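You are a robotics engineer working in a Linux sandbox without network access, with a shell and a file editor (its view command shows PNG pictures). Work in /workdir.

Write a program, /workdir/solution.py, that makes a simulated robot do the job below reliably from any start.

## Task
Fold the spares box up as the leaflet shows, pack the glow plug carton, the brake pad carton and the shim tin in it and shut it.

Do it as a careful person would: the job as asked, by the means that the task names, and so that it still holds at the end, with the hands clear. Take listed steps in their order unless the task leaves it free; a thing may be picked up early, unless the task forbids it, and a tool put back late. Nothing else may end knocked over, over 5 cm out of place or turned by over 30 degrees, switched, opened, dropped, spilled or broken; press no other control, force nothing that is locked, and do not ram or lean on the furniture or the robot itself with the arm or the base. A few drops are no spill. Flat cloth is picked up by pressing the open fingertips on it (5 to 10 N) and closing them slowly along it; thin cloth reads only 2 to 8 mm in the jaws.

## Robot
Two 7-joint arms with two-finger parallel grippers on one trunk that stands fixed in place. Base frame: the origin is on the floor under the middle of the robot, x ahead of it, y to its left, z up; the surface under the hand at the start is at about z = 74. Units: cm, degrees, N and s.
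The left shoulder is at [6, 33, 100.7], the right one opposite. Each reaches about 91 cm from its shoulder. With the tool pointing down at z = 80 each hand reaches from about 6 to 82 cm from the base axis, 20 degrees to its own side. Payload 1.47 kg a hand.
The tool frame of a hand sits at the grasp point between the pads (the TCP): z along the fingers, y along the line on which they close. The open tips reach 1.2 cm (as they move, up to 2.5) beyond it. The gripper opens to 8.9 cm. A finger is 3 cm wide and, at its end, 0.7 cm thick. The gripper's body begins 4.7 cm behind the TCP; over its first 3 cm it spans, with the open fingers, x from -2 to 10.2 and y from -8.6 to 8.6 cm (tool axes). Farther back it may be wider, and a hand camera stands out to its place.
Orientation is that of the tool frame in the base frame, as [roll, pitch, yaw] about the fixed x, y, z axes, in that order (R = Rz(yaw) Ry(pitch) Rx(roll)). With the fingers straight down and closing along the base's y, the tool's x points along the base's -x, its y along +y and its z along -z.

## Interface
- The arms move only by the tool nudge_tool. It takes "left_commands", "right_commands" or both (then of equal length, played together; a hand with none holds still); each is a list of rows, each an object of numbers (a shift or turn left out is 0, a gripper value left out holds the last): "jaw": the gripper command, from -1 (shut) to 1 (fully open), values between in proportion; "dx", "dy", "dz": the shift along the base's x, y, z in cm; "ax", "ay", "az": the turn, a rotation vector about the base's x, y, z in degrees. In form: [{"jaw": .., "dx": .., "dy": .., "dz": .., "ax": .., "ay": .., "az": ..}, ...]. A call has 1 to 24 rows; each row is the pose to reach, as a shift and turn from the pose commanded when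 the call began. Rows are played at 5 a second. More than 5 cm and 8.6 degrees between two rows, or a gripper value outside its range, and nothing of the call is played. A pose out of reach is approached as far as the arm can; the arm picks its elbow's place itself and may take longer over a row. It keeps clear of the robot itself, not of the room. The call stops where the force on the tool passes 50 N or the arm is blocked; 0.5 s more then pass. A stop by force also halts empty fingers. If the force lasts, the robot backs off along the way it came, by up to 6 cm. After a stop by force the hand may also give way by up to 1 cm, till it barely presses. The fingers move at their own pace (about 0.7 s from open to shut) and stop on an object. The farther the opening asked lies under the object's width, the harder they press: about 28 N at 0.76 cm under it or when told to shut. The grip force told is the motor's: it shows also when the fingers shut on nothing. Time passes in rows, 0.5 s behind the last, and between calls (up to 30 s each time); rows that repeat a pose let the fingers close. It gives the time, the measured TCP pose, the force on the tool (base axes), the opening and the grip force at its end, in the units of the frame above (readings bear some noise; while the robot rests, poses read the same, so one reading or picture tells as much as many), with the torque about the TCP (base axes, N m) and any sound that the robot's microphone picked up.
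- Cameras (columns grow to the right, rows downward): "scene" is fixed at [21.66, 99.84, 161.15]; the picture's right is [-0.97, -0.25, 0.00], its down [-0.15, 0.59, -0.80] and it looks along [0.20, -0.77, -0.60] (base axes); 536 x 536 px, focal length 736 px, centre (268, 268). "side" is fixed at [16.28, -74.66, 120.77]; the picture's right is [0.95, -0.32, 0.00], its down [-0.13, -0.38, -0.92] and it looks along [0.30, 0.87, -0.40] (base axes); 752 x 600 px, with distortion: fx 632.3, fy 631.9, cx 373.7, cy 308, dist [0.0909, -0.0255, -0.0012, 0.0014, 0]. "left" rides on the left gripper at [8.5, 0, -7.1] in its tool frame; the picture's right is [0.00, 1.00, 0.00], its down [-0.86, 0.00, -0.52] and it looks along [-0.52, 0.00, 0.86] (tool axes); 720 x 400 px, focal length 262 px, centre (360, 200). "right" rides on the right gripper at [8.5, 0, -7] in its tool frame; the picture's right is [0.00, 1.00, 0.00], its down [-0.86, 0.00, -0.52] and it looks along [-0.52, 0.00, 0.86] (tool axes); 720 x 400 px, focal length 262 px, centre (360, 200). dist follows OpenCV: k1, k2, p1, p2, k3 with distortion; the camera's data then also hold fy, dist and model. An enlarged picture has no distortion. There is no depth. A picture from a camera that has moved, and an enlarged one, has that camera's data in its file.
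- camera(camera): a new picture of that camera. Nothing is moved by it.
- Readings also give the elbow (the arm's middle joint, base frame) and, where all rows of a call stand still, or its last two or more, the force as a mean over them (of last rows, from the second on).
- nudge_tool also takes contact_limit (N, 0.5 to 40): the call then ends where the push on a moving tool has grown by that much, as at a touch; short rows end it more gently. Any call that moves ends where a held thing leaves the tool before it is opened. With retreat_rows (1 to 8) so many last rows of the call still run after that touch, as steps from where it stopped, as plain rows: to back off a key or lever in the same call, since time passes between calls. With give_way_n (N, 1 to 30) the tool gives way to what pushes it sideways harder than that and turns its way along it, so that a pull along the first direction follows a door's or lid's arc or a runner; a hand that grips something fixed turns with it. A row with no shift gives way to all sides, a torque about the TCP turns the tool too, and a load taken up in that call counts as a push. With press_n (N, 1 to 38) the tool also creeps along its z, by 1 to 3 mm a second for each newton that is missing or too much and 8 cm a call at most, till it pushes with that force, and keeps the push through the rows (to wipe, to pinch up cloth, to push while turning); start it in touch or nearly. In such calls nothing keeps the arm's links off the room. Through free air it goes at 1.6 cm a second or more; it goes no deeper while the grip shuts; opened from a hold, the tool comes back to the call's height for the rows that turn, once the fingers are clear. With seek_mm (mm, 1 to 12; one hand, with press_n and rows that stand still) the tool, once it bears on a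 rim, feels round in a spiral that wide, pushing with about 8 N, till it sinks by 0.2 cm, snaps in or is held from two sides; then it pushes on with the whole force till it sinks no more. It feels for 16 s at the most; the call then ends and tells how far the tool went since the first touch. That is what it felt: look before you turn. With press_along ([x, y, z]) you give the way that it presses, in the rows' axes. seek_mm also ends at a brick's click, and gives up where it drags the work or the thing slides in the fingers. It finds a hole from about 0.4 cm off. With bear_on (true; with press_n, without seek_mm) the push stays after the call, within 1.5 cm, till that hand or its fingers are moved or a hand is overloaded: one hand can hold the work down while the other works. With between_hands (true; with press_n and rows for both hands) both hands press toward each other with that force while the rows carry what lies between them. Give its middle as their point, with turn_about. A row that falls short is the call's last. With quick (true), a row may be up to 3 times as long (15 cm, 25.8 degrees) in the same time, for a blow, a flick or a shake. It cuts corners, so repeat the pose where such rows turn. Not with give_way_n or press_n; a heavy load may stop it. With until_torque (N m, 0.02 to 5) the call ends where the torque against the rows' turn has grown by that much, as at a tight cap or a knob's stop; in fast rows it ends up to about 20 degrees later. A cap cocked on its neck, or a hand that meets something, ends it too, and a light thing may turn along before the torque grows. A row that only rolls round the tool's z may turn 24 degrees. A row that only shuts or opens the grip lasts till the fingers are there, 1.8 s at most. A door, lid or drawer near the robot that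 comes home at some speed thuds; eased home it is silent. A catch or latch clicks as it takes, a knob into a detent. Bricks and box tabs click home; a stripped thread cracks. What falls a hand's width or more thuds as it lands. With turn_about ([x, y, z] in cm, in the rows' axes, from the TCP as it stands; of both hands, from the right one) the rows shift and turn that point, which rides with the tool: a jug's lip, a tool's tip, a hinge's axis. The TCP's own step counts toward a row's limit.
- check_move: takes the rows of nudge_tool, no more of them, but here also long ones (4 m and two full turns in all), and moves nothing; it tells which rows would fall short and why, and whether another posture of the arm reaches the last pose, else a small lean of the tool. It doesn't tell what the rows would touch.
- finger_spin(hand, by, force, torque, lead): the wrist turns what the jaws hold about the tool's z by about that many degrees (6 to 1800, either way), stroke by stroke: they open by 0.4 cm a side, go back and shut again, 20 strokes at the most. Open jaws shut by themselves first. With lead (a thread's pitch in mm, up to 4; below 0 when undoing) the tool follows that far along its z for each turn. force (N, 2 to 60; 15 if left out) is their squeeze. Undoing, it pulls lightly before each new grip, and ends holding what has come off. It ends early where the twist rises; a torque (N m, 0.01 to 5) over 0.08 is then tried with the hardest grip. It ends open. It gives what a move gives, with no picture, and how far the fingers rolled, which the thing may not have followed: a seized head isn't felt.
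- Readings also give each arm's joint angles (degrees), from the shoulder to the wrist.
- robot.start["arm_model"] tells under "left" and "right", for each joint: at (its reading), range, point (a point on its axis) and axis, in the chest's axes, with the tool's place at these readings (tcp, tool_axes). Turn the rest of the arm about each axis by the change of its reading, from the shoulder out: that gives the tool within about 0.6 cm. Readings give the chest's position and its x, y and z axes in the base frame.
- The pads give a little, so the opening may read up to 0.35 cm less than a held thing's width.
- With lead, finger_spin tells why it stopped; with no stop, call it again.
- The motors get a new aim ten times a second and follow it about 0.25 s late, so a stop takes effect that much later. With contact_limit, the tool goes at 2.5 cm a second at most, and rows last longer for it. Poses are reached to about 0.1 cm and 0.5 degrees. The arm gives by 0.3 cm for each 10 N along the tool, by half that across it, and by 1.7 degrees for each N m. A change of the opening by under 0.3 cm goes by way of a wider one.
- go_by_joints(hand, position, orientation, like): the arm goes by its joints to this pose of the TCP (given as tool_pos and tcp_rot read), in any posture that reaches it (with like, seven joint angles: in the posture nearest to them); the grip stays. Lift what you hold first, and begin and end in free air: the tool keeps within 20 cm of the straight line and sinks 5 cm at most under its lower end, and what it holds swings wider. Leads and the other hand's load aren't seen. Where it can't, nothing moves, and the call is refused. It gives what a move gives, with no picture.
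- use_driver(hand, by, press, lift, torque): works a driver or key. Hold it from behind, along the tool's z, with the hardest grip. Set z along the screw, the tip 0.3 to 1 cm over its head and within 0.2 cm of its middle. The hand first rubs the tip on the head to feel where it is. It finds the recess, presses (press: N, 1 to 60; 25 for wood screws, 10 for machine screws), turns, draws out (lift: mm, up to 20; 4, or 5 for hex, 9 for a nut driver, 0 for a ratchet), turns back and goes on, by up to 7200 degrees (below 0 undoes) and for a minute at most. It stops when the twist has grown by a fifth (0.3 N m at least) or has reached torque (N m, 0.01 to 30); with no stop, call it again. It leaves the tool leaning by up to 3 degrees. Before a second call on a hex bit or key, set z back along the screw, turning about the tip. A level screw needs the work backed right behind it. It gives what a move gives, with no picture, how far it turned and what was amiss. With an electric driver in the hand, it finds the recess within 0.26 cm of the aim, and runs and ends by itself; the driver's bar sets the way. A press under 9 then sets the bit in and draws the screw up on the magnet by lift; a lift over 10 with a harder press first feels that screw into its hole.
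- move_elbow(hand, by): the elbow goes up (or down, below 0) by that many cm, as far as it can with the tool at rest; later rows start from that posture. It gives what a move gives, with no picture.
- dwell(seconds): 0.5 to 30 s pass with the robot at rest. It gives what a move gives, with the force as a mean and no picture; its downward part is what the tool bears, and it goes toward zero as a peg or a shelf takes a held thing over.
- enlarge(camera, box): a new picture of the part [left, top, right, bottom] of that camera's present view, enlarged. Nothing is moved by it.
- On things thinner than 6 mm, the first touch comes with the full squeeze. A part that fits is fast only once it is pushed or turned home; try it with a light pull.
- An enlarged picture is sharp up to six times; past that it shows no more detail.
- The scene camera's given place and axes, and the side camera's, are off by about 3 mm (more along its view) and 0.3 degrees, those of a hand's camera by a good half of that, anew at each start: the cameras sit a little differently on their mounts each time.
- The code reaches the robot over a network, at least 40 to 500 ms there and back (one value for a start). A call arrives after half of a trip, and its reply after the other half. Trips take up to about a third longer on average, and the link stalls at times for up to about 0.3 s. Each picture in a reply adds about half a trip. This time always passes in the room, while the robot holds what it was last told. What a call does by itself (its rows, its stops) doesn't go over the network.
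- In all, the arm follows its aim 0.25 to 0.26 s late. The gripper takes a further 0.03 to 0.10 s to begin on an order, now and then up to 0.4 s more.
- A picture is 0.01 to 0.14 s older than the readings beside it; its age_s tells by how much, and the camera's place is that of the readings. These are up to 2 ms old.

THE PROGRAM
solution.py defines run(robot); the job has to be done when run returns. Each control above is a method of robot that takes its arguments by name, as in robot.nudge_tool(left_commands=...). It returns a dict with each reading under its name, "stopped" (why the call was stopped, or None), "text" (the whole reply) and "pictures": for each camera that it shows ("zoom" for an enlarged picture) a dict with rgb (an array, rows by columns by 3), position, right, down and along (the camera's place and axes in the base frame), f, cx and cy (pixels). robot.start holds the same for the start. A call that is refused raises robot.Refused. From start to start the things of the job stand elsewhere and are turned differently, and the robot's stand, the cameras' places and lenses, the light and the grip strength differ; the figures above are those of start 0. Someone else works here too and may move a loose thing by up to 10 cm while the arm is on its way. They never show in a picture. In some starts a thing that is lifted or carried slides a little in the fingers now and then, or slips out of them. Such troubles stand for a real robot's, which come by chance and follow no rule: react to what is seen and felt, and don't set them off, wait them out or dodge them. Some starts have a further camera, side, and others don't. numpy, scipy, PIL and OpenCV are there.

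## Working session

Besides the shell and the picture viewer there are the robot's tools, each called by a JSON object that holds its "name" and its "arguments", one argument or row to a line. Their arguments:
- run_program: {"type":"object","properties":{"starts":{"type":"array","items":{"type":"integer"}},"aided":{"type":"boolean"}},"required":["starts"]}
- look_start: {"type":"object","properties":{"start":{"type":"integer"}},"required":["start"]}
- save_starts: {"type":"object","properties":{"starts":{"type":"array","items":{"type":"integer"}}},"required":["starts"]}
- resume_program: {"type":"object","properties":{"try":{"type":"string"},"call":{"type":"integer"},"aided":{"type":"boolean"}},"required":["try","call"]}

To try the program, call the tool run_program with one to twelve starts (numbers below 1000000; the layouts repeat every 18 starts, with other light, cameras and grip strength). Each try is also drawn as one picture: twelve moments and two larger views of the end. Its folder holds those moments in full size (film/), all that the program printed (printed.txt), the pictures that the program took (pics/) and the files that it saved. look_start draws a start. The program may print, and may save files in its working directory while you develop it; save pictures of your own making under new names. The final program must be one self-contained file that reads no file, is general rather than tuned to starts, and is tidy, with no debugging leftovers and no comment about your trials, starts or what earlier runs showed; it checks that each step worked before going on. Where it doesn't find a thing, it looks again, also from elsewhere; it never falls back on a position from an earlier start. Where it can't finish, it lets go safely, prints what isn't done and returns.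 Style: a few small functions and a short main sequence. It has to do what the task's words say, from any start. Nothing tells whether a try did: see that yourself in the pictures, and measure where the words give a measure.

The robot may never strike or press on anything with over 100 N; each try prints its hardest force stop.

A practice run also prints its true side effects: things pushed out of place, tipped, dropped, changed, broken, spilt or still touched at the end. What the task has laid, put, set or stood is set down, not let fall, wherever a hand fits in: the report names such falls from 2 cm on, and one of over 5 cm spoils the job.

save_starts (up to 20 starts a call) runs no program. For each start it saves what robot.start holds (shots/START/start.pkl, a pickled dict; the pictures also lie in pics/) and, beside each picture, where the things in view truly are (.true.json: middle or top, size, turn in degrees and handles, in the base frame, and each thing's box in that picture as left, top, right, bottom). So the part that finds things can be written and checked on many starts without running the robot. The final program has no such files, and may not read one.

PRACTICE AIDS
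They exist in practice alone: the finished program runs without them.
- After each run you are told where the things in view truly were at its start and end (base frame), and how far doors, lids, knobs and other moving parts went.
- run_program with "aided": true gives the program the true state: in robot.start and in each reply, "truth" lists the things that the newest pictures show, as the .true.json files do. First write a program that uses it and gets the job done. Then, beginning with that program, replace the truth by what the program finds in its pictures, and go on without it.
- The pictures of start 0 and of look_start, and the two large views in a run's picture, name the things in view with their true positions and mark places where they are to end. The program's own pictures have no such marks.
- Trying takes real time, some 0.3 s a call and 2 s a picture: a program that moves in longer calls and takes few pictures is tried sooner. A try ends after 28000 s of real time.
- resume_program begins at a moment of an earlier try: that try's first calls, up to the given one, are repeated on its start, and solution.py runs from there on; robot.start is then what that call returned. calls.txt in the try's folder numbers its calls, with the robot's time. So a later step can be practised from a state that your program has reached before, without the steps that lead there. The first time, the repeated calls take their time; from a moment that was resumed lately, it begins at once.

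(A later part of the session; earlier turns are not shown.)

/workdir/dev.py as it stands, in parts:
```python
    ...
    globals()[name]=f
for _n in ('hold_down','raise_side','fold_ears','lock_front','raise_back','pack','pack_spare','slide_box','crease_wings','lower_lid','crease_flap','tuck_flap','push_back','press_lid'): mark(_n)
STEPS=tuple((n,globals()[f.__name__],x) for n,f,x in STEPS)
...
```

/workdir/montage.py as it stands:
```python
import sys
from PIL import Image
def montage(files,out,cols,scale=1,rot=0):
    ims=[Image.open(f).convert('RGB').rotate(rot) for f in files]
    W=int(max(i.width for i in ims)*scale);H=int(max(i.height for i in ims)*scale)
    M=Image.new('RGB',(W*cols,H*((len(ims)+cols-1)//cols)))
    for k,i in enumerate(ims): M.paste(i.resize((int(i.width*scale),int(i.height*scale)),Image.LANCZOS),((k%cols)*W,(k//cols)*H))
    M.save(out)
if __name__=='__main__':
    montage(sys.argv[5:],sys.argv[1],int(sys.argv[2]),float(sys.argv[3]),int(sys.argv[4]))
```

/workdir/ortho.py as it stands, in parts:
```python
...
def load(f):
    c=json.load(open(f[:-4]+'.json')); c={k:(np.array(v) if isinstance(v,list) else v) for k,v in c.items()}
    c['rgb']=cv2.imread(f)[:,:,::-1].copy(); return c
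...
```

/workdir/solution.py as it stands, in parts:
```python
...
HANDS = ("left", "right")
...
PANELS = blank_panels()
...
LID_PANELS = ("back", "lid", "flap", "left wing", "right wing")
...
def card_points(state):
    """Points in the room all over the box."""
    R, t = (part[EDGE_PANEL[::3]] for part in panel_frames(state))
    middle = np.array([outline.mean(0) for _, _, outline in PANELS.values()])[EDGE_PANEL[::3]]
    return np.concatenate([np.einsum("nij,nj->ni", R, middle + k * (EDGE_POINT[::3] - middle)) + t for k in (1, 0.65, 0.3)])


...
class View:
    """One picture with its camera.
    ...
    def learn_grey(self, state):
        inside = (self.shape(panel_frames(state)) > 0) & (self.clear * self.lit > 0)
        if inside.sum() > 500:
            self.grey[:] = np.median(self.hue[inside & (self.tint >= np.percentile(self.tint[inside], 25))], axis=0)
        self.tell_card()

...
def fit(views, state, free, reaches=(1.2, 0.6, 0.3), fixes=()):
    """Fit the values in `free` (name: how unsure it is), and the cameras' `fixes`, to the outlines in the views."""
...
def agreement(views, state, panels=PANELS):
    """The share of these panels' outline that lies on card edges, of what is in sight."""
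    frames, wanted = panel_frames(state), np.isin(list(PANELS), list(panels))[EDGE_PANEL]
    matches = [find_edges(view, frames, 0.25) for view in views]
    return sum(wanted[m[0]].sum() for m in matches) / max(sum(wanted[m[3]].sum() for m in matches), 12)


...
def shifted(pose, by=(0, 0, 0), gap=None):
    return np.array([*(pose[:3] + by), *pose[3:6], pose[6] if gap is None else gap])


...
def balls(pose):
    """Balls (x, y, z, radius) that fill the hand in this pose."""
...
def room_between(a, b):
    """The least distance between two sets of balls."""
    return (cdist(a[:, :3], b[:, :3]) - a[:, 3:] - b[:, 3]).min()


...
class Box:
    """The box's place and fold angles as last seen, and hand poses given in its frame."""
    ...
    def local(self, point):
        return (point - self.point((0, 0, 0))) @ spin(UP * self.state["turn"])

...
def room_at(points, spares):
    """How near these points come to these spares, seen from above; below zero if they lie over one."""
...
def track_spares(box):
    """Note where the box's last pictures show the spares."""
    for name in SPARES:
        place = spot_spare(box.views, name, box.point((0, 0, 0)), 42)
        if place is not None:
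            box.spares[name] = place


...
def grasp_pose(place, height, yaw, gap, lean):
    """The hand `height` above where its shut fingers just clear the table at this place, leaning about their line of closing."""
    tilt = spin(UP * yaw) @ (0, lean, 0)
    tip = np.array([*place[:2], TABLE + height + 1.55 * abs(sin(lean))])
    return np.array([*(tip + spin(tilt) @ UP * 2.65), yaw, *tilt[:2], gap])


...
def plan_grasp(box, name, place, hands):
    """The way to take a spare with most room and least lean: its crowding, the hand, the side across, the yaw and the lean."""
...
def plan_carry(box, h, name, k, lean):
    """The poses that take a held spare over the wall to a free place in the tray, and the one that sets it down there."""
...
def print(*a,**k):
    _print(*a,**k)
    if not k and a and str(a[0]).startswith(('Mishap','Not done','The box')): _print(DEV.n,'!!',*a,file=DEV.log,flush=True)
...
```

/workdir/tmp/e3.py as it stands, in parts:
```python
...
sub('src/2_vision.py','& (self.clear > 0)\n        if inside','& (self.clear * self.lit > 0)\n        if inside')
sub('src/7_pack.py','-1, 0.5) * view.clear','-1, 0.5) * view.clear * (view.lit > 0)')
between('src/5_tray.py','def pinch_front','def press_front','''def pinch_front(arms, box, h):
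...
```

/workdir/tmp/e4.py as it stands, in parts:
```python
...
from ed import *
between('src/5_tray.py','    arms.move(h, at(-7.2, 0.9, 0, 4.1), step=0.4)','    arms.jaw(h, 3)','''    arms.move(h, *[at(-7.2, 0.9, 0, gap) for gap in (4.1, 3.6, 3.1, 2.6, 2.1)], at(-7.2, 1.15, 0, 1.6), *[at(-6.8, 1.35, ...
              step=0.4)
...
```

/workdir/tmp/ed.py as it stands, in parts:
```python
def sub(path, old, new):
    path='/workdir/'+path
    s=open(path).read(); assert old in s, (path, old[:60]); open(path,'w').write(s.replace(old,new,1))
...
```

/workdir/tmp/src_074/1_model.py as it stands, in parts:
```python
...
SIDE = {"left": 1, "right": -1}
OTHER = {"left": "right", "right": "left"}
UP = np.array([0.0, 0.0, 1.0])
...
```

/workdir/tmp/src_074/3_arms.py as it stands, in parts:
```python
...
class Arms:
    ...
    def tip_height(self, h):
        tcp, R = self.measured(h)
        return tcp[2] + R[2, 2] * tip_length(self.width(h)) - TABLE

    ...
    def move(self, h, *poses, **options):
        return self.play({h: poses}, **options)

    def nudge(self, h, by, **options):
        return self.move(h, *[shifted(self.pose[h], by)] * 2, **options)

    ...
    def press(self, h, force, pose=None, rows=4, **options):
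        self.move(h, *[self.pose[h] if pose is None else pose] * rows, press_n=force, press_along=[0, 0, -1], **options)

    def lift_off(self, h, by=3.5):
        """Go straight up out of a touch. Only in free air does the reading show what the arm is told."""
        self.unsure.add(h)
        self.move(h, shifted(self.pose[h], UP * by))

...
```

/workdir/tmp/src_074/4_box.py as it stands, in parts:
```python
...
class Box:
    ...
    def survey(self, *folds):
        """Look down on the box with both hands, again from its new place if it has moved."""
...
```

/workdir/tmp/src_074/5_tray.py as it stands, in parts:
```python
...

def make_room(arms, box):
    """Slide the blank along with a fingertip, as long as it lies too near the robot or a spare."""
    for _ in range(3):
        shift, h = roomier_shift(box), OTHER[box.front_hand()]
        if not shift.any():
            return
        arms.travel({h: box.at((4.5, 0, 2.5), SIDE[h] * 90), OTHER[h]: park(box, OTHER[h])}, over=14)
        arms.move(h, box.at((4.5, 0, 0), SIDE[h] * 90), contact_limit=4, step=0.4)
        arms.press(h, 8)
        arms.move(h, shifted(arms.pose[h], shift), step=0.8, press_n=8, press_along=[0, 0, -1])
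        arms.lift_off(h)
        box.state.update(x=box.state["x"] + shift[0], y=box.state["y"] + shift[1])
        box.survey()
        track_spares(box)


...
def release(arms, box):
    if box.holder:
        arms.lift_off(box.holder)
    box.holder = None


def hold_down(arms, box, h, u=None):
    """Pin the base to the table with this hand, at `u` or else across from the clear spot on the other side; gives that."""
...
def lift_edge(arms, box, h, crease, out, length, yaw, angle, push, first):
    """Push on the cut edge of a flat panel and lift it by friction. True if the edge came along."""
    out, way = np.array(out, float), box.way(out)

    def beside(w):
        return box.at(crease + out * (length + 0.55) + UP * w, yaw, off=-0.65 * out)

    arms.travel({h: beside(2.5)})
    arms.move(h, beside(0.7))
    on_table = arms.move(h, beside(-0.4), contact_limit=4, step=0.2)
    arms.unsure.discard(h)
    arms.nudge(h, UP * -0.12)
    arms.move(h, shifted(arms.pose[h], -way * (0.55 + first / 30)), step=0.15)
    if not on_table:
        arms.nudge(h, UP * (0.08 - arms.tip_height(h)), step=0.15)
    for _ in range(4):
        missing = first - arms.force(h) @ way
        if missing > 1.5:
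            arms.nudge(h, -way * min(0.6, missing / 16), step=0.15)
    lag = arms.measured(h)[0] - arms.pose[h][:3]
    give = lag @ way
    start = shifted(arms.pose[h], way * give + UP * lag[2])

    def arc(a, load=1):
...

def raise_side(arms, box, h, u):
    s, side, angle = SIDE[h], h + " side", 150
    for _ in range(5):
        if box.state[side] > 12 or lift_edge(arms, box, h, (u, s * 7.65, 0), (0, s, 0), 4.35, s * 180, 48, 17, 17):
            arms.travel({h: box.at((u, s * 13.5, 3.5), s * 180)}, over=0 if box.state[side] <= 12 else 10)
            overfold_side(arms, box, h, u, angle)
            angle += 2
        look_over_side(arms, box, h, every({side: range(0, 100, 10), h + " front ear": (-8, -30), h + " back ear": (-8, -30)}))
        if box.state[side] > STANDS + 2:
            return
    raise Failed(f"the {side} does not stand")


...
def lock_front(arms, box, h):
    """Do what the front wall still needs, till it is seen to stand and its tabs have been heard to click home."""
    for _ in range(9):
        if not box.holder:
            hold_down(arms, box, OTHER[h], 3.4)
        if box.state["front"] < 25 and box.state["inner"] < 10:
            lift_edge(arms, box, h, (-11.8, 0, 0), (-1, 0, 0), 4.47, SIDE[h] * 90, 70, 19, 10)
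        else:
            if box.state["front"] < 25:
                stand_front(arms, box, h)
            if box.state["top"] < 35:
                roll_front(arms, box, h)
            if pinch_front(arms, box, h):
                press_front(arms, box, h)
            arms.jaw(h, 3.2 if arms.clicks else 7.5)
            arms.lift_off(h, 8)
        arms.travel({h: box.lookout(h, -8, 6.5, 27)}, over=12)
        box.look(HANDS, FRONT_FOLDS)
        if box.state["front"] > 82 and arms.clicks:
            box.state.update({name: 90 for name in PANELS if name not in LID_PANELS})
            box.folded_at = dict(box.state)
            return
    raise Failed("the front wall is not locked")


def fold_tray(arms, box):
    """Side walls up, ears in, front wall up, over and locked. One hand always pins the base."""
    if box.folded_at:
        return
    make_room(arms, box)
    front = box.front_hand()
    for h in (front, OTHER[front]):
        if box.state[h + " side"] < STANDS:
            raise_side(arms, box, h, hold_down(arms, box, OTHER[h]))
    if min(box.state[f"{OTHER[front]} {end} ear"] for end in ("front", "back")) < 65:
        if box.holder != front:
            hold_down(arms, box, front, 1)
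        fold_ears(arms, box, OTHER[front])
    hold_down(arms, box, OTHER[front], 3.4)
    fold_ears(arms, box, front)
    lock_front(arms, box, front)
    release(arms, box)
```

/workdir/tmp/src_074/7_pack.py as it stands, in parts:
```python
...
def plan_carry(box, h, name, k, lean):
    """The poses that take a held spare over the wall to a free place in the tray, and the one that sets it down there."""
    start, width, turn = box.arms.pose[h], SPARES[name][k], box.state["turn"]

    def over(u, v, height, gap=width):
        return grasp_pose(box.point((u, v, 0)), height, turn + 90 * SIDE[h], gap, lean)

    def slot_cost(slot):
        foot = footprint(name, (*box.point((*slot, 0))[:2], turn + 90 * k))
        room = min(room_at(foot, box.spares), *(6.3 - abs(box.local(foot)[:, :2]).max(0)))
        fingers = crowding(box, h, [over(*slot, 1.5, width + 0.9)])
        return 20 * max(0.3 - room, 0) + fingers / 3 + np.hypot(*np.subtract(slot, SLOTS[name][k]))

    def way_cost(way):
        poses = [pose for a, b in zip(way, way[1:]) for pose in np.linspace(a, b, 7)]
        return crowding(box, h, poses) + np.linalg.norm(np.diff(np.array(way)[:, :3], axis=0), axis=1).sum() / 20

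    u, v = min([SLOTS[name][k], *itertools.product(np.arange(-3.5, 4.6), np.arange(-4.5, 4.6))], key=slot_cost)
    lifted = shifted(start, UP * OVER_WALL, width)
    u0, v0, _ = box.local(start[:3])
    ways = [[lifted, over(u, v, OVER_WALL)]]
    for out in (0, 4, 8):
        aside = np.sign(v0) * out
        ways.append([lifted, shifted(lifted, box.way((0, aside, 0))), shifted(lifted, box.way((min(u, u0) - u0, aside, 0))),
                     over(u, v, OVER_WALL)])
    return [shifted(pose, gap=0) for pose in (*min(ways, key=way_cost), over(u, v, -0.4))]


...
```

```bash
cd /workdir; cat > tmp/re1094.py <<'EOF'
import json,numpy as np
from PIL import Image
exec(open('/workdir/solution.py').read().split('# ======== dev')[0])
np.set_printoptions(precision=1,suppress=True,linewidth=150)
def V(n,grey):
    p=json.load(open(f'/workdir/runs/075_start1094/pics/{n}.json')); p['rgb']=np.array(Image.open(f'/workdir/runs/075_start1094/pics/{n}.png').convert('RGB'))
    return View(p,np.zeros(6),grey)
G=[np.zeros(2,np.float32) for _ in range(2)]
def see(names,**k):
    st={**dict.fromkeys(PANELS,90.),**dict.fromkeys(LID_PANELS,0.),'back':44,'lid':18,'z':74.05,**k}
    vs=[V(n,g) for n,g in zip(names,G)]
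    for v in vs: v.learn_grey(st)
    st=fit(vs,st,{'x':2,'y':2,'turn':4,'back':8,'lid':8},(2,1.2,.6,.3)); print({k:round(st[k],1) for k in ('x','y','turn','back','lid')},agreement(vs,st)); return st,vs
class A: pose={}
box=Box(A)
for names,k in ((['196_left','197_right'],dict(x=40.5,y=1.7,turn=16)),(['209_left','210_right'],dict(x=33.5,y=-0.5,turn=16))):
    box.state,box.views=see(names,**k); box.spares={'glow plug carton':np.array([55,20.3,96])}; track_spares(box); print(box.spares)
    place=box.spares.pop('glow plug carton'); print('local',box.local(np.array([*place[:2],74])))
    pl=plan_grasp(box,'glow plug carton',place,HANDS); print(pl, room_at(card_points(box.state),{'glow plug carton':place}))
    c,h,k,yaw,lean=pl; A.pose={h:grasp_pose(place,0,yaw,0,lean)}
    way=plan_carry(box,h,'glow plug carton',k,lean)
    card=np.pad(card_points(box.state),((0,0),(0,1)))
    for a,b in zip(way,way[1:]):
        print(box.local(a[:3]),a[3:],np.array([room_between(balls(shifted(p,gap=5.2)),card) for p in np.linspace(a,b,7)]))
EOF
python3 tmp/re1094.py; P=runs/075_start1094/pics; python3 montage.py tmp/a.png 2 0.9 0 $P/225_left.png $P/226_right.png $P/228_left.png $P/230_scene.png
```

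```text
{'x': np.float64(40.9), 'y': np.float64(1.7), 'turn': np.float64(15.0), 'back': np.float64(43.5), 'lid': np.float64(22.0)} 0.9933481152993349
{'glow plug carton': array([55. , 20.3, 96. ]), 'brake pad carton': array([ 28.9,  19.8, 105.6])}
local [18.4 14.3 -0. ]
(0, 'left', 0, np.float64(186.0), -8) 2.148173756953381
[18.8 14.2  8. ] [186.   -0.8   8.    0. ] [1.9 2.1 2.2 2.6 3.3 4.3 5.4]
[18.8 22.2  8. ] [186.   -0.8   8.    0. ] [ 5.4  4.3  4.7  6.4  8.   8.5 10. ]
[-1.5 22.2  8. ] [186.   -0.8   8.    0. ] [10.   6.2  2.7  1.6  1.6  2.   1.9]
[-1.5 -4.4  8. ] [105.    7.7   2.1   0. ] [ 1.9  1.3  1.1  1.2  1.1  0.9 -0. ]
{'x': np.float64(35.0), 'y': np.float64(-0.1), 'turn': np.float64(15.0), 'back': np.float64(42.1), 'lid': np.float64(21.9)} 0.9978021978021978
{'glow plug carton': array([56.1, 14.2, 92.5]), 'brake pad carton': array([ 28.9,  19.8, 104.9]), 'shim tin': array([ 36.3, -22.5,  79.7])}
local [24.2  8.3 -0. ]
(0, 'left', 0, np.float64(182.5061240196228), 0) 4.410082188796931
[24.2  8.3  7.9] [182.5   0.    0.    0. ] [2.2 3.2 4.  4.7 5.5 6.  6.1]
[24.2 16.3  7.9] [182.5   0.    0.    0. ] [ 6.1  2.1 -0.9  1.9  2.8  4.1  5. ]
[-1.5 16.3  7.9] [182.5   0.    0.    0. ] [5.  2.  1.2 1.1 1.8 1.9 1.9]
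[-1.5 -4.   7.9] [105.   0.   0.   0.] [ 1.9  1.3  1.1  1.1  1.1  0.8 -0.1]
```

View /workdir/tmp/a.png

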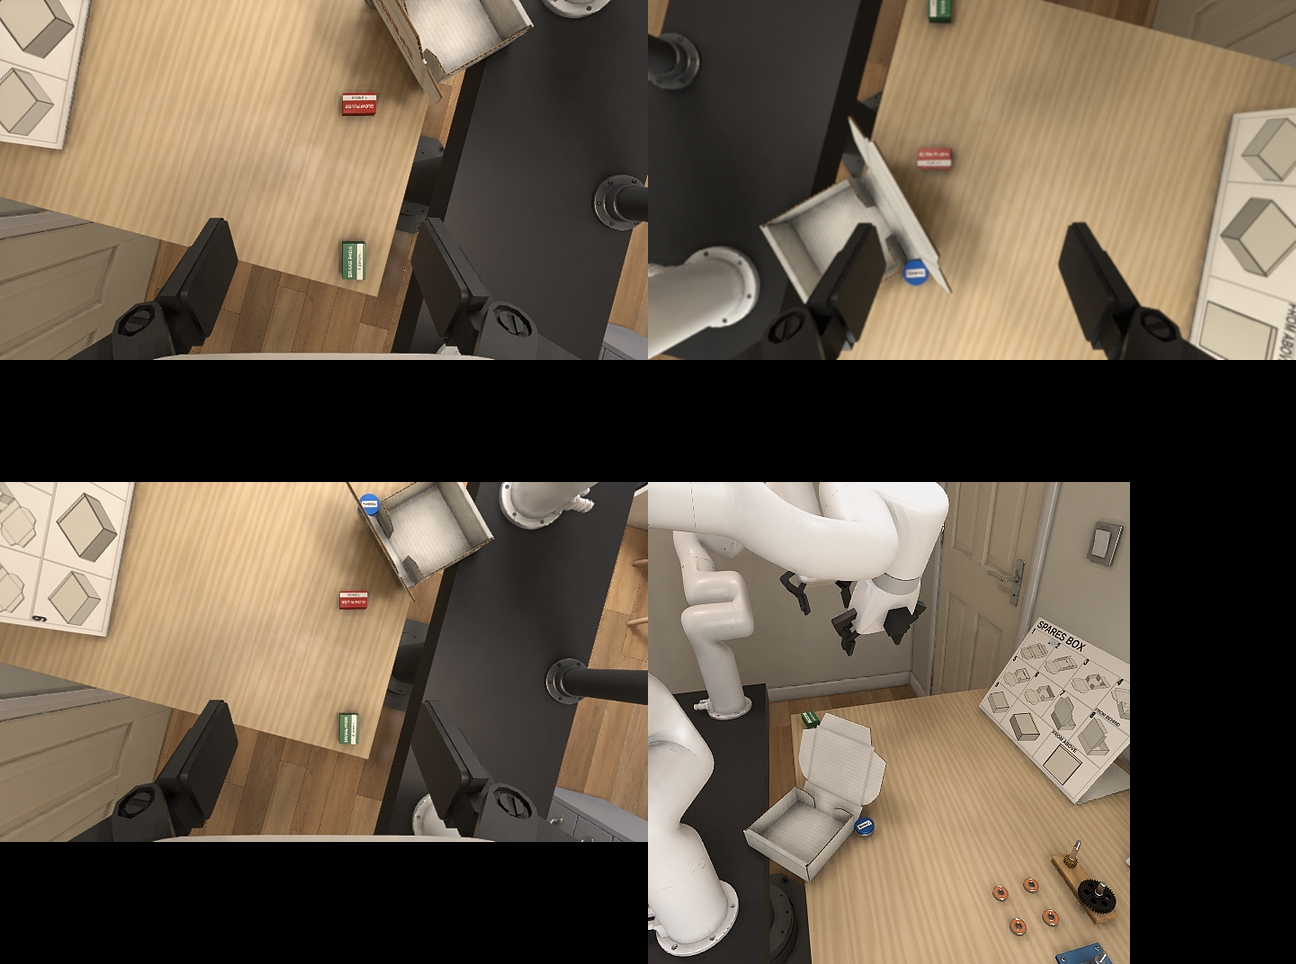

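```bash
cd /workdir; P=runs/075_start1094/pics; ls $P | grep png | awk -F_ '$1>150 && $1<200' | tr '\n' ' '; F=$(ls $P/*_left.png | awk -F'[/_]' '{n=$(NF-1)+0; if(n>=130 && n<=197) print}' | tail -4); echo $F; python3 montage.py tmp/a.png 2 0.9 0 $F; grep -n "== raise_back" -A18 runs/076_start1094/log.txt | cut -c1-170; sed -n '146,165p' runs/075_start1094/calls.txt | tr '\n' ';'; sed -n '146,165p' runs/076_start1094/calls.txt | tr '\n' ';'
```

```text
175_left.png 176_right.png 178_left.png 179_right.png 196_left.png 197_right.png runs/075_start1094/pics/140_left.png runs/075_start1094/pics/175_left.png runs/075_start1094/pics/178_left.png runs/075_start1094/pics/196_left.png
144:== raise_back [] call 145 t=315.6
145-146 raise_back l(15.6,17.6,8.0)w0.01 r(-6.7,-3.5,8.0)w2.99    rj(-10,-2)
146-148 LOOK13 err(-0.10,-0.01,0.2)  agree [0.81, 0.98] 0.2s
147-149 pinch_front_wall r(-6.6,-3.2,2.0)   
148-150 pinch_front_wall r(-6.6,-3.2,2.0)w0.96 IW=91  
149-151 raise_back r(-6.8,-3.2,8.7)w0.96  box(40.8, 1.7, 15.0, 1)   rj(-9,-4)
150-152 raise_back l(16.5,9.4,3.7)   
151-153 raise_back l(16.4,9.4,3.7)F(1,2,-2) r(-6.6,-3.1,2.1)F(1,-2,1)w1.00 LID=8 LW=5 box(41.1, 1.8, 14.0, 3)  
152-154 raise_back l(6.8,7.5,11.8) r(-6.8,-3.1,2.1)F(-3,-0,0)w0.96 LID=13 LW=2 box(40.9, 1.9, 15.0, 1)  
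153-155 raise_back l(3.2,5.7,11.6) LID=37  
154-156 raise_back   
155-157 raise_back l(15.8,14.8,6.4) BW=47  
156-158 raise_back l(16.2,16.2,6.1)   
157-159 raise_back l(6.5,24.2,16.0)   
158-160 raise_back r(-6.7,-3.2,2.1)w2.95 WT=87  
159-161 raise_back r(-6.9,-2.8,8.1)    rj(-11,-3)
160-162 raise_back l(4.5,10.5,26.6)w8.87 r(4.0,-10.1,26.7)w8.84 LID=17   rj(-19,-2)
161-164 LOOK14 err(-0.07,0.06,0.1) BW=44/46 LID=18/17 agree [0.98, 1.0] 0.4s
162-== pack [] call 164 t=358.8
146 314.8 s camera;147 315.1 s camera;148 318.4 s nudge_tool;149 319.5 s nudge_tool;150 321.2 s nudge_tool;151 323.3 s nudge_tool;152 326.6 s nudge_tool;153 331.4 s nudge_tool;154 333.3 s nudge_tool;155 340.0 s dwell;156 344.9 s nudge_tool;157 345.8 s nudge_tool;158 347.5 s nudge_tool;159 348.6 s nudge_tool;160 349.7 s nudge_tool;161 352.3 s nudge_tool;162 352.5 s camera;163 352.8 s camera;164 358.1 s nudge_tool;165 360.6 s nudge_tool;146 319.7 s nudge_tool;147 319.9 s camera;148 320.2 s camera;149 323.7 s nudge_tool;150 325.0 s nudge_tool;151 326.8 s nudge_tool;152 328.9 s nudge_tool;153 332.2 s nudge_tool;154 337.1 s nudge_tool;155 338.9 s nudge_tool;156 345.6 s dwell;157 350.5 s nudge_tool;158 351.4 s nudge_tool;159 353.2 s nudge_tool;160 354.3 s nudge_tool;161 355.5 s nudge_tool;162 358.8 s nudge_tool;163 358.9 s camera;164 359.2 s camera;165 364.7 s nudge_tool;
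```

View /workdir/tmp/a.png

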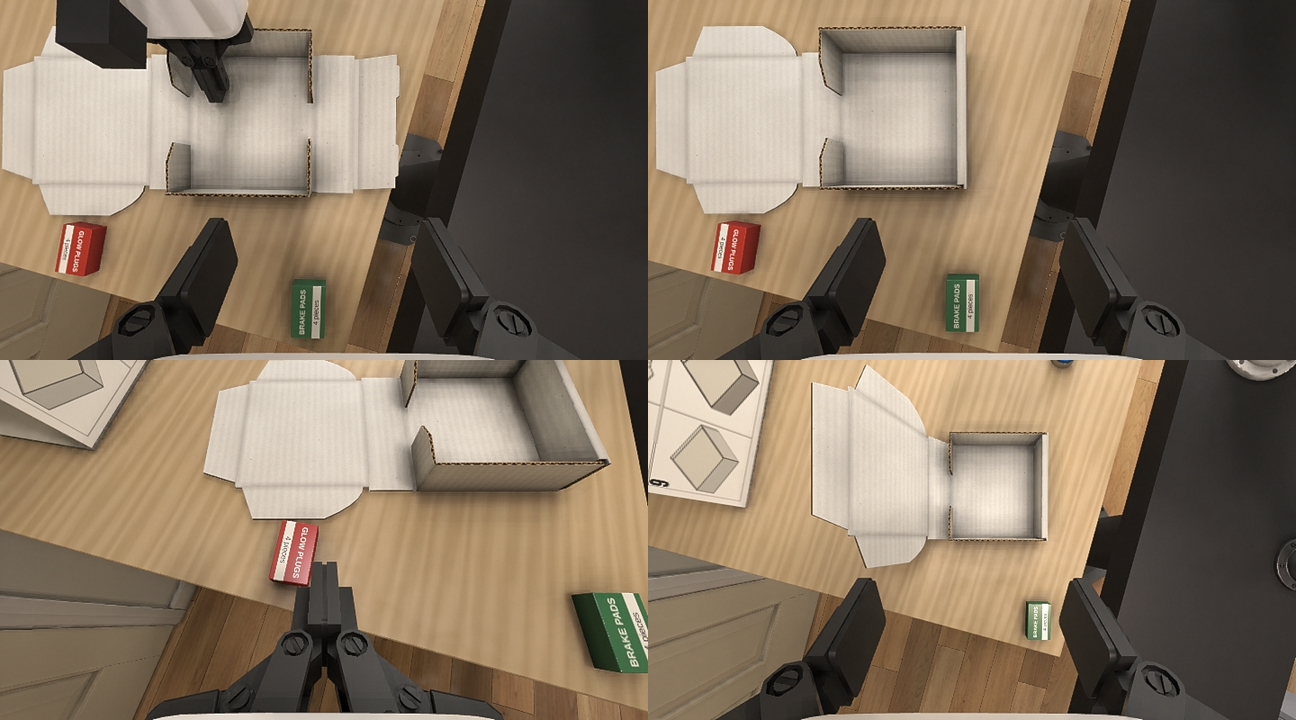

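```bash
cd /workdir; cat > tmp/p2.py <<'EOF'
import sys; sys.path.insert(0,'/workdir/tmp')
from ed import sub
sub('src/7_pack.py','''for pose in np.linspace(a, b, 7)]
''','''for pose in np.linspace(a, b, 20)]
''')
sub('src/7_pack.py','''    for out in (0, 4, 8):
        aside = np.sign(v0) * out
        ways.append(''','''    for aside in (0, *(np.sign(v0) * np.arange(15, 25, 3) - v0)):
        ways.append(''')
sub('src/5_tray.py','''def make_room(arms, box):
    """Slide the blank along with a fingertip, as long as it lies too near the robot or a spare."""
''','''def drag(arms, box, h, shift):
    """Slide the blank along with the fingertip that rests on its base, and let go of it."""
    arms.press(h, 8)
    arms.move(h, shifted(arms.pose[h], shift), step=0.8, press_n=8, press_along=[0, 0, -1])
    arms.lift_off(h)
    box.state.update(x=box.state["x"] + shift[0], y=box.state["y"] + shift[1])
    box.holder = None


def make_room(arms, box):
    """Shift the blank as long as it lies too near the robot or a spare."""
''')
sub('src/5_tray.py','''        arms.press(h, 8)
        arms.move(h, shifted(arms.pose[h], shift), step=0.8, press_n=8, press_along=[0, 0, -1])
        arms.lift_off(h)
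        box.state.update(x=box.state["x"] + shift[0], y=box.state["y"] + shift[1])
        box.survey()
''','''        drag(arms, box, h, shift)
        box.survey()
''')
sub('src/5_tray.py','''    """Push on the cut edge of a flat panel and lift it by friction. True if the edge came along."""
''','''    """Push on the cut edge of a flat panel and lift it by friction. True if the edge came along.

    If the finger feels no table beside the edge, the blank is drawn in instead.
    """
''')
sub('src/5_tray.py','''    on_table = arms.move(h, beside(-0.4), contact_limit=4, step=0.2)
    arms.unsure.discard(h)
''','''    if not arms.move(h, beside(-0.5), contact_limit=4, step=0.2):
        arms.lift_off(h)
        drag(arms, box, box.holder, -2.5 * way)
        return False
    arms.unsure.discard(h)
''')
sub('src/5_tray.py','''    if not on_table:
        arms.nudge(h, UP * (0.08 - arms.tip_height(h)), step=0.15)
''','')
sub('src/5_tray.py','''def raise_side(arms, box, h, u):
    s, side, angle = SIDE[h], h + " side", 150
    for _ in range(5):
''','''def raise_side(arms, box, h):
    s, side, angle = SIDE[h], h + " side", 150
    release(arms, box)
    for _ in range(5):
        if not box.holder:
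            u = hold_down(arms, box, OTHER[h])
''')
sub('src/5_tray.py','''            raise_side(arms, box, h, hold_down(arms, box, OTHER[h]))
''','''            raise_side(arms, box, h)
''')
sub('src/5_tray.py','''box.state["front"] < 25 and box.state["inner"] < 10:''','''box.state["front"] < 25 and box.state["top"] + box.state["inner"] < 10:''')
EOF
python3 tmp/p2.py; ./build.sh; python3 tmp/re1094.py | tail -7
echo; echo "first lift_edge touch lines (table contact):"; for d in runs/06[034567]_* runs/076_*; do awk '/lift_edge/{k++; if(k==3) print} !/lift_edge/{k=0}' $d/log.txt; done | sed 's/.*,\([-0-9.]*\))\(F([^)]*)\)\?\(.*\)/\1 \3/' | awk '{print $1, ($0 ~ /STOP/ ? "STOP":"none")}' | sort | uniq -c
echo; grep -h "LOOK.*FW=.*IW=" runs/06[34567]_*/log.txt | grep -o "FW=[-0-9/]* WT=[-0-9/]* IW=[-0-9/]*" | awk -F'[=/ ]' '$2<25{print $5+$8, $6+$9}' | sort -n | uniq -c | tr '\n' ';'; echo; sed -n '120,131p' runs/074_start1081/calls.txt | tr '\n' ';'; echo;  sed -n '118,140p' runs/076_start1081/log.txt | cut -c1-150
```

```text
{'glow plug carton': array([56.1, 14.2, 92.5]), 'brake pad carton': array([ 28.9,  19.8, 104.9]), 'shim tin': array([ 36.3, -22.5,  79.7])}
local [24.2  8.3 -0. ]
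(0, 'left', 0, np.float64(182.5061240196228), 0) 4.410082188796931
[24.2  8.3  7.9] [182.5   0.    0.    0. ] [2.2 3.7 4.9 5.9 6.2 6.8 7.7]
[24.2 21.   7.9] [182.5   0.    0.    0. ] [7.7 4.4 3.2 4.6 6.8 7.6 9.1]
[-1.5 21.   7.9] [182.5   0.    0.    0. ] [9.1 5.5 2.1 1.4 1.5 1.8 1.9]
[-1.5 -4.   7.9] [105.   0.   0.   0.] [ 1.9  1.3  1.1  1.1  1.1  0.8 -0.1]

first lift_edge touch lines (table contact):
     32 -0.0 STOP
    109 -0.1 STOP
      1 -0.1 none
      2 -0.2 STOP
      3 -0.2 none
      8 -0.3 none
      9 -0.4 none
      3 -0.5 none
      1 -0.6 none
      1 -0.7 none
      3 -10 none
      5 -11 none
      5 -12 none
      1 -13 none
      1 -18 none
      3 -19 none
      6 -20 none
      2 -21 none
      1 -24 none
      1 -36 none
      4 -37 none
      1 -4 none
      1 -50 none
      1 -51 none
      1 -52 none
      5 -6 none
      1 -7 none
      2 -9 none
      2 0.0 STOP
      1 2 none
      1 3 none
      1 4 none

      1 2 2;      1 18 21;      1 21 21;      4 23 22;      1 23 24;      2 24 27;      1 25 23;      1 25 24;      1 25 25;      1 26 24;      1 26 25;      1 26 26;      1 26 27;      1 26 28;      5 27 27;      3 27 28;      2 27 29;      3 28 27;      2 28 28;      2 28 29;      1 28 30;      1 29 28;      3 29 29;      2 29 30;      1 30 27;      2 30 29;      2 30 30;      2 30 31;      2 31 31;      1 31 32;      1 32 29;
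120 244.5 s nudge_tool;121 244.6 s camera;122 244.8 s camera;123 249.1 s nudge_tool;124 250.1 s nudge_tool;125 252.2 s nudge_tool;126 253.0 s nudge_tool;127 255.8 s nudge_tool;128 257.3 s nudge_tool;129 261.8 s go_by_joints;130 263.0 s nudge_tool;131 264.4 s go_by_joints;
116 pinch_ear r(-9.4,-7.6,6.8)w5.50 RF=92  
117 look_over_side r(-0.2,-9.7,15.4)w8.90   
119 LOOK12 err(-0.08,-0.08,0.1) RB=91/91 RF=91/92 RS=85/85 agree [0.94, 0.98] 0.3s
== lock_front ['right'] call 119 t=244.1
120 lift_edge r(-17.4,0.1,2.5)w0.00   
121 lift_edge r(-17.5,0.2,0.6)   
122 lift_edge r(-17.4,0.0,0.0)   STOP:row 6 (right hand): the force on the tool changed by as much as 
123 lift_edge r(-17.3,-0.0,0.0)F(-1,1,2)   
124 lift_edge r(-16.8,-0.0,0.0)F(-5,2,1)   
125 lift_edge r(-16.8,-0.1,0.0)F(-8,1,3)   
126 lift_edge r(-16.8,-0.1,0.0)F(-9,1,2)   
127 lift_edge r(-14.0,-0.2,4.1)F(-8,-4,9) WT=48 IW=16 box(41.5, 13.1, -28.0, 0)  
128 lift_edge r(-17.9,0.0,4.5) WT=20 IW=2  
129 lock_front r(-8.0,-9.9,15.4)w8.87   
131 LOOK13 err(-0.01,-0.12,-0.3) FW=2/-0 WT=4/20 IW=17/2 agree [0.94, 0.97] 0.2s
132 stand_front r(-18.8,0.4,4.5)w0.03   
133 stand_front r(-18.7,0.0,0.3)   
134 stand_front r(-12.7,-0.2,1.8)F(-7,-2,2) FW=27 WT=44 IW=7  GAP0.1 
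135 stand_front r(-8.7,-0.1,3.1)F(-5,-0,-2) FW=91 WT=24 IW=4  
136 stand_front r(-8.7,-0.1,3.1)F(-5,-0,-1)   
137 stand_front r(-14.6,-0.2,4.5) FW=51  
138 roll_front r(-14.6,-0.0,4.7)   
139 roll_front r(-6.7,-0.0,6.3) FW=90 WT=28  
```

```bash
cd /workdir; sed -i 's/if not arms.move(h, beside(-0.5), contact_limit=4, step=0.2):/if not arms.move(h, beside(-0.7), contact_limit=4, step=0.2):/' src/5_tray.py; sed -i "s/for _n in ('hold_down',/for _n in ('drag','hold_down',/" dev.py; ./mkexp.py runs/076_start1094/mark164_pack.pkl False 'box.survey(LID_FOLDS); [attempt(arms,box,*s[1:]) for s in STEPS[3:]]'
```

```text
(no output)
```

{"name": "resume_program", "arguments": {
  "try": "075_start1094",
  "call": 163,
  "aided": true
}}

```text
start 1094: the program ran to its end; ended at 628 s after 130 calls; force stops 0; side effects: none; picture: runs/077_start1094/film.png
truly, at the start (base frame, cm): spares box middle [40.5, 1.7, 74.1], turned -74.0 degrees; glow plug carton middle [55.0, 20.3, 74.9], turned 96.0 degrees; spares box inside top [40.7, 1.7, 74.3], turned -74.0 degrees; brake pad carton middle [29.0, 19.8, 74.9], turned -76.0 degrees; shim tin middle [36.2, -22.4, 74.9], turned -163.0 degrees; spares box right front ear middle [33.9, -10.3, 74.1], turned to -0.0 degrees (shut 90.0, open 0.0); spares box right side middle [43.1, -7.8, 74.1], turned to 0.0 degrees (shut 90.0, open 0.0); spares box front wall middle [31.5, -0.8, 74.1], turned to -0.0 degrees (shut 90.0, open 0.0); spares box left back ear middle [46.8, 13.6, 74.1], turned to 0.0 degrees (shut 90.0, open 0.0); spares box wall top middle [29.1, -1.5, 74.1], turned to -0.0 degrees (shut 90.0, open 0.0); spares box left side middle [37.9, 11.1, 74.1], turned to 0.0 degrees (shut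 90.0, open 0.0); spares box inner wall middle [26.7, -2.1, 74.1], turned to 0.0 degrees (shut 90.0, open 0.0); spares box right back ear middle [52.0, -5.3, 74.1], turned to 0.0 degrees (shut 90.0, open 0.0); spares box back wall middle [49.5, 4.2, 74.1], turned to -0.0 degrees (shut 90.0, open 0.0); spares box left lid wing middle [55.9, 15.1, 74.1], turned to 0.0 degrees (shut 90.0, open 0.0); spares box left front ear middle [28.7, 8.6, 74.1], turned to -0.0 degrees (shut 90.0, open 0.0)
truly, at the end (base frame, cm): spares box middle [45.6, -0.1, 74.1], turned -87.0 degrees; glow plug carton middle [44.0, -4.2, 75.2], turned 2.0 degrees; spares box inside top [45.8, -0.1, 74.3], turned -87.0 degrees; brake pad carton middle [43.6, 3.5, 75.2], turned -177.0 degrees; shim tin middle [49.0, 0.4, 75.2], turned -145.0 degrees; spares box right lid wing middle [46.3, -7.4, 76.8], turned to 87.3 degrees (shut 90.0, open 0.0); spares box left lid wing middle [45.5, 7.2, 76.8], turned to 87.3 degrees (shut 90.0, open 0.0); spares box right side middle [46.0, -7.8, 76.3], turned to 89.1 degrees (shut 90.0, open 0.0); spares box lid middle [46.2, -0.1, 78.4], turned to 91.3 degrees (shut 90.0, open 0.0); spares box left side middle [45.2, 7.6, 76.3], turned to 89.1 degrees (shut 90.0, open 0.0); spares box right back ear middle [52.7, -5.0, 76.3], turned to 89.5 degrees (shut 90.0, open 0.0); spares box left back ear middle [52.1, 5.5, 76.3], turned to 89.9 degrees (shut 90.0, open 0.0); spares box back wall middle [52.8, 0.3, 76.3], turned to 88.9 degrees (shut 90.0, open 0.0); spares box wall top middle [38.8, -0.5, 78.5], turned to 89.2 degrees (shut 90.0, open 0.0); spares box right front ear middle [39.0, -5.5, 76.3], turned to 89.5 degrees (shut 90.0, open 0.0); spares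 box left front ear middle [38.5, 4.5, 76.3], turned to 89.5 degrees (shut 90.0, open 0.0)
truly, parts that move: spares box right front ear turns from 90 (shut) to 0 (open) degrees: -0 at the start, -23.5 to 161.7 on the way, 89.5 at the end; spares box right side turns from 90 (shut) to 0 (open) degrees: 0 at the start, 0 to 144.3 on the way, 89.1 at the end; spares box front wall turns from 90 (shut) to 0 (open) degrees: -0 at the start, -0.3 to 90.7 on the way, 89.4 at the end; spares box left back ear turns from 90 (shut) to 0 (open) degrees: 0 at the start, -27.9 to 162.5 on the way, 89.9 at the end; spares box wall top turns from 90 (shut) to 0 (open) degrees: -0 at the start, -0.2 to 89.2 on the way, 89.2 at the end; spares box left side turns from 90 (shut) to 0 (open) degrees: 0 at the start, 0 to 146.2 on the way, 89.1 at the end; spares box inner wall turns from 90 (shut) to 0 (open) degrees: 0 at the start, 0 to 109.7 on the way, 91.3 at the end; spares box right back ear turns from 90 (shut) to 0 (open) degrees: 0 at the start, -23.4 to 161 on the way, 89.5 at the end
END real 417s LS=89 RS=89 LF=90 RF=90 LB=90 RB=90 WT=89 LID=91 LW=86 FW=89 IW=91 BW=89 RW=86 FL=87
```

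```bash
cd /workdir; ls; cat build.sh; wc -l src/*.py; diff -r tmp/src_074 src
```

```text
__pycache__
brief.sh
build.sh
dev.py
exp.py
lg.sh
lib_018.py
lib_dev.py
mkexp.py
montage.py
ortho.py
pics
runs
shots
solution.py
src
start0
tmp
#!/bin/bash
cd /workdir; cat src/*.py > solution.py
[ "$1" = dev ] && cat dev.py >> solution.py
[ -n "$2" ] && cat $2 >> solution.py
python3 -m py_compile solution.py
  123 src/1_model.py
  166 src/2_vision.py
  203 src/3_arms.py
  108 src/4_box.py
  312 src/5_tray.py
  233 src/6_lid.py
  240 src/7_pack.py
   43 src/8_main.py
 1428 total
diff -r tmp/src_074/5_tray.py src/5_tray.py
36a37,45
> def drag(arms, box, h, shift):
>     """Slide the blank along with the fingertip that rests on its base, and let go of it."""
>     arms.press(h, 8)
>     arms.move(h, shifted(arms.pose[h], shift), step=0.8, press_n=8, press_along=[0, 0, -1])
>     arms.lift_off(h)
>     box.state.update(x=box.state["x"] + shift[0], y=box.state["y"] + shift[1])
>     box.holder = None
> 
> 
38c47
<     """Slide the blank along with a fingertip, as long as it lies too near the robot or a spare."""
---
>     """Shift the blank as long as it lies too near the robot or a spare."""
45,48c54
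<         arms.press(h, 8)
<         arms.move(h, shifted(arms.pose[h], shift), step=0.8, press_n=8, press_along=[0, 0, -1])
<         arms.lift_off(h)
<         box.state.update(x=box.state["x"] + shift[0], y=box.state["y"] + shift[1])
---
>         drag(arms, box, h, shift)
92c98,101
<     """Push on the cut edge of a flat panel and lift it by friction. True if the edge came along."""
---
>     """Push on the cut edge of a flat panel and lift it by friction. True if the edge came along.
> 
>     If the finger feels no table beside the edge, the blank is drawn in instead.
>     """
100c109,112
<     on_table = arms.move(h, beside(-0.4), contact_limit=4, step=0.2)
---
>     if not arms.move(h, beside(-0.7), contact_limit=4, step=0.2):
>         arms.lift_off(h)
>         drag(arms, box, box.holder, -2.5 * way)
>         return False
104,105d115
<     if not on_table:
<         arms.nudge(h, UP * (0.08 - arms.tip_height(h)), step=0.15)
143c153
< def raise_side(arms, box, h, u):
---
> def raise_side(arms, box, h):
144a155
>     release(arms, box)
145a157,158
>         if not box.holder:
>             u = hold_down(arms, box, OTHER[h])
262c275
<         if box.state["front"] < 25 and box.state["inner"] < 10:
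---
>         if box.state["front"] < 25 and box.state["top"] + box.state["inner"] < 10:
290c303
<             raise_side(arms, box, h, hold_down(arms, box, OTHER[h]))
---
>             raise_side(arms, box, h)
diff -r tmp/src_074/7_pack.py src/7_pack.py
187c187
<         poses = [pose for a, b in zip(way, way[1:]) for pose in np.linspace(a, b, 7)]
---
>         poses = [pose for a, b in zip(way, way[1:]) for pose in np.linspace(a, b, 20)]
194,195c194
<     for out in (0, 4, 8):
<         aside = np.sign(v0) * out
---
>     for aside in (0, *(np.sign(v0) * np.arange(15, 25, 3) - v0)):
```

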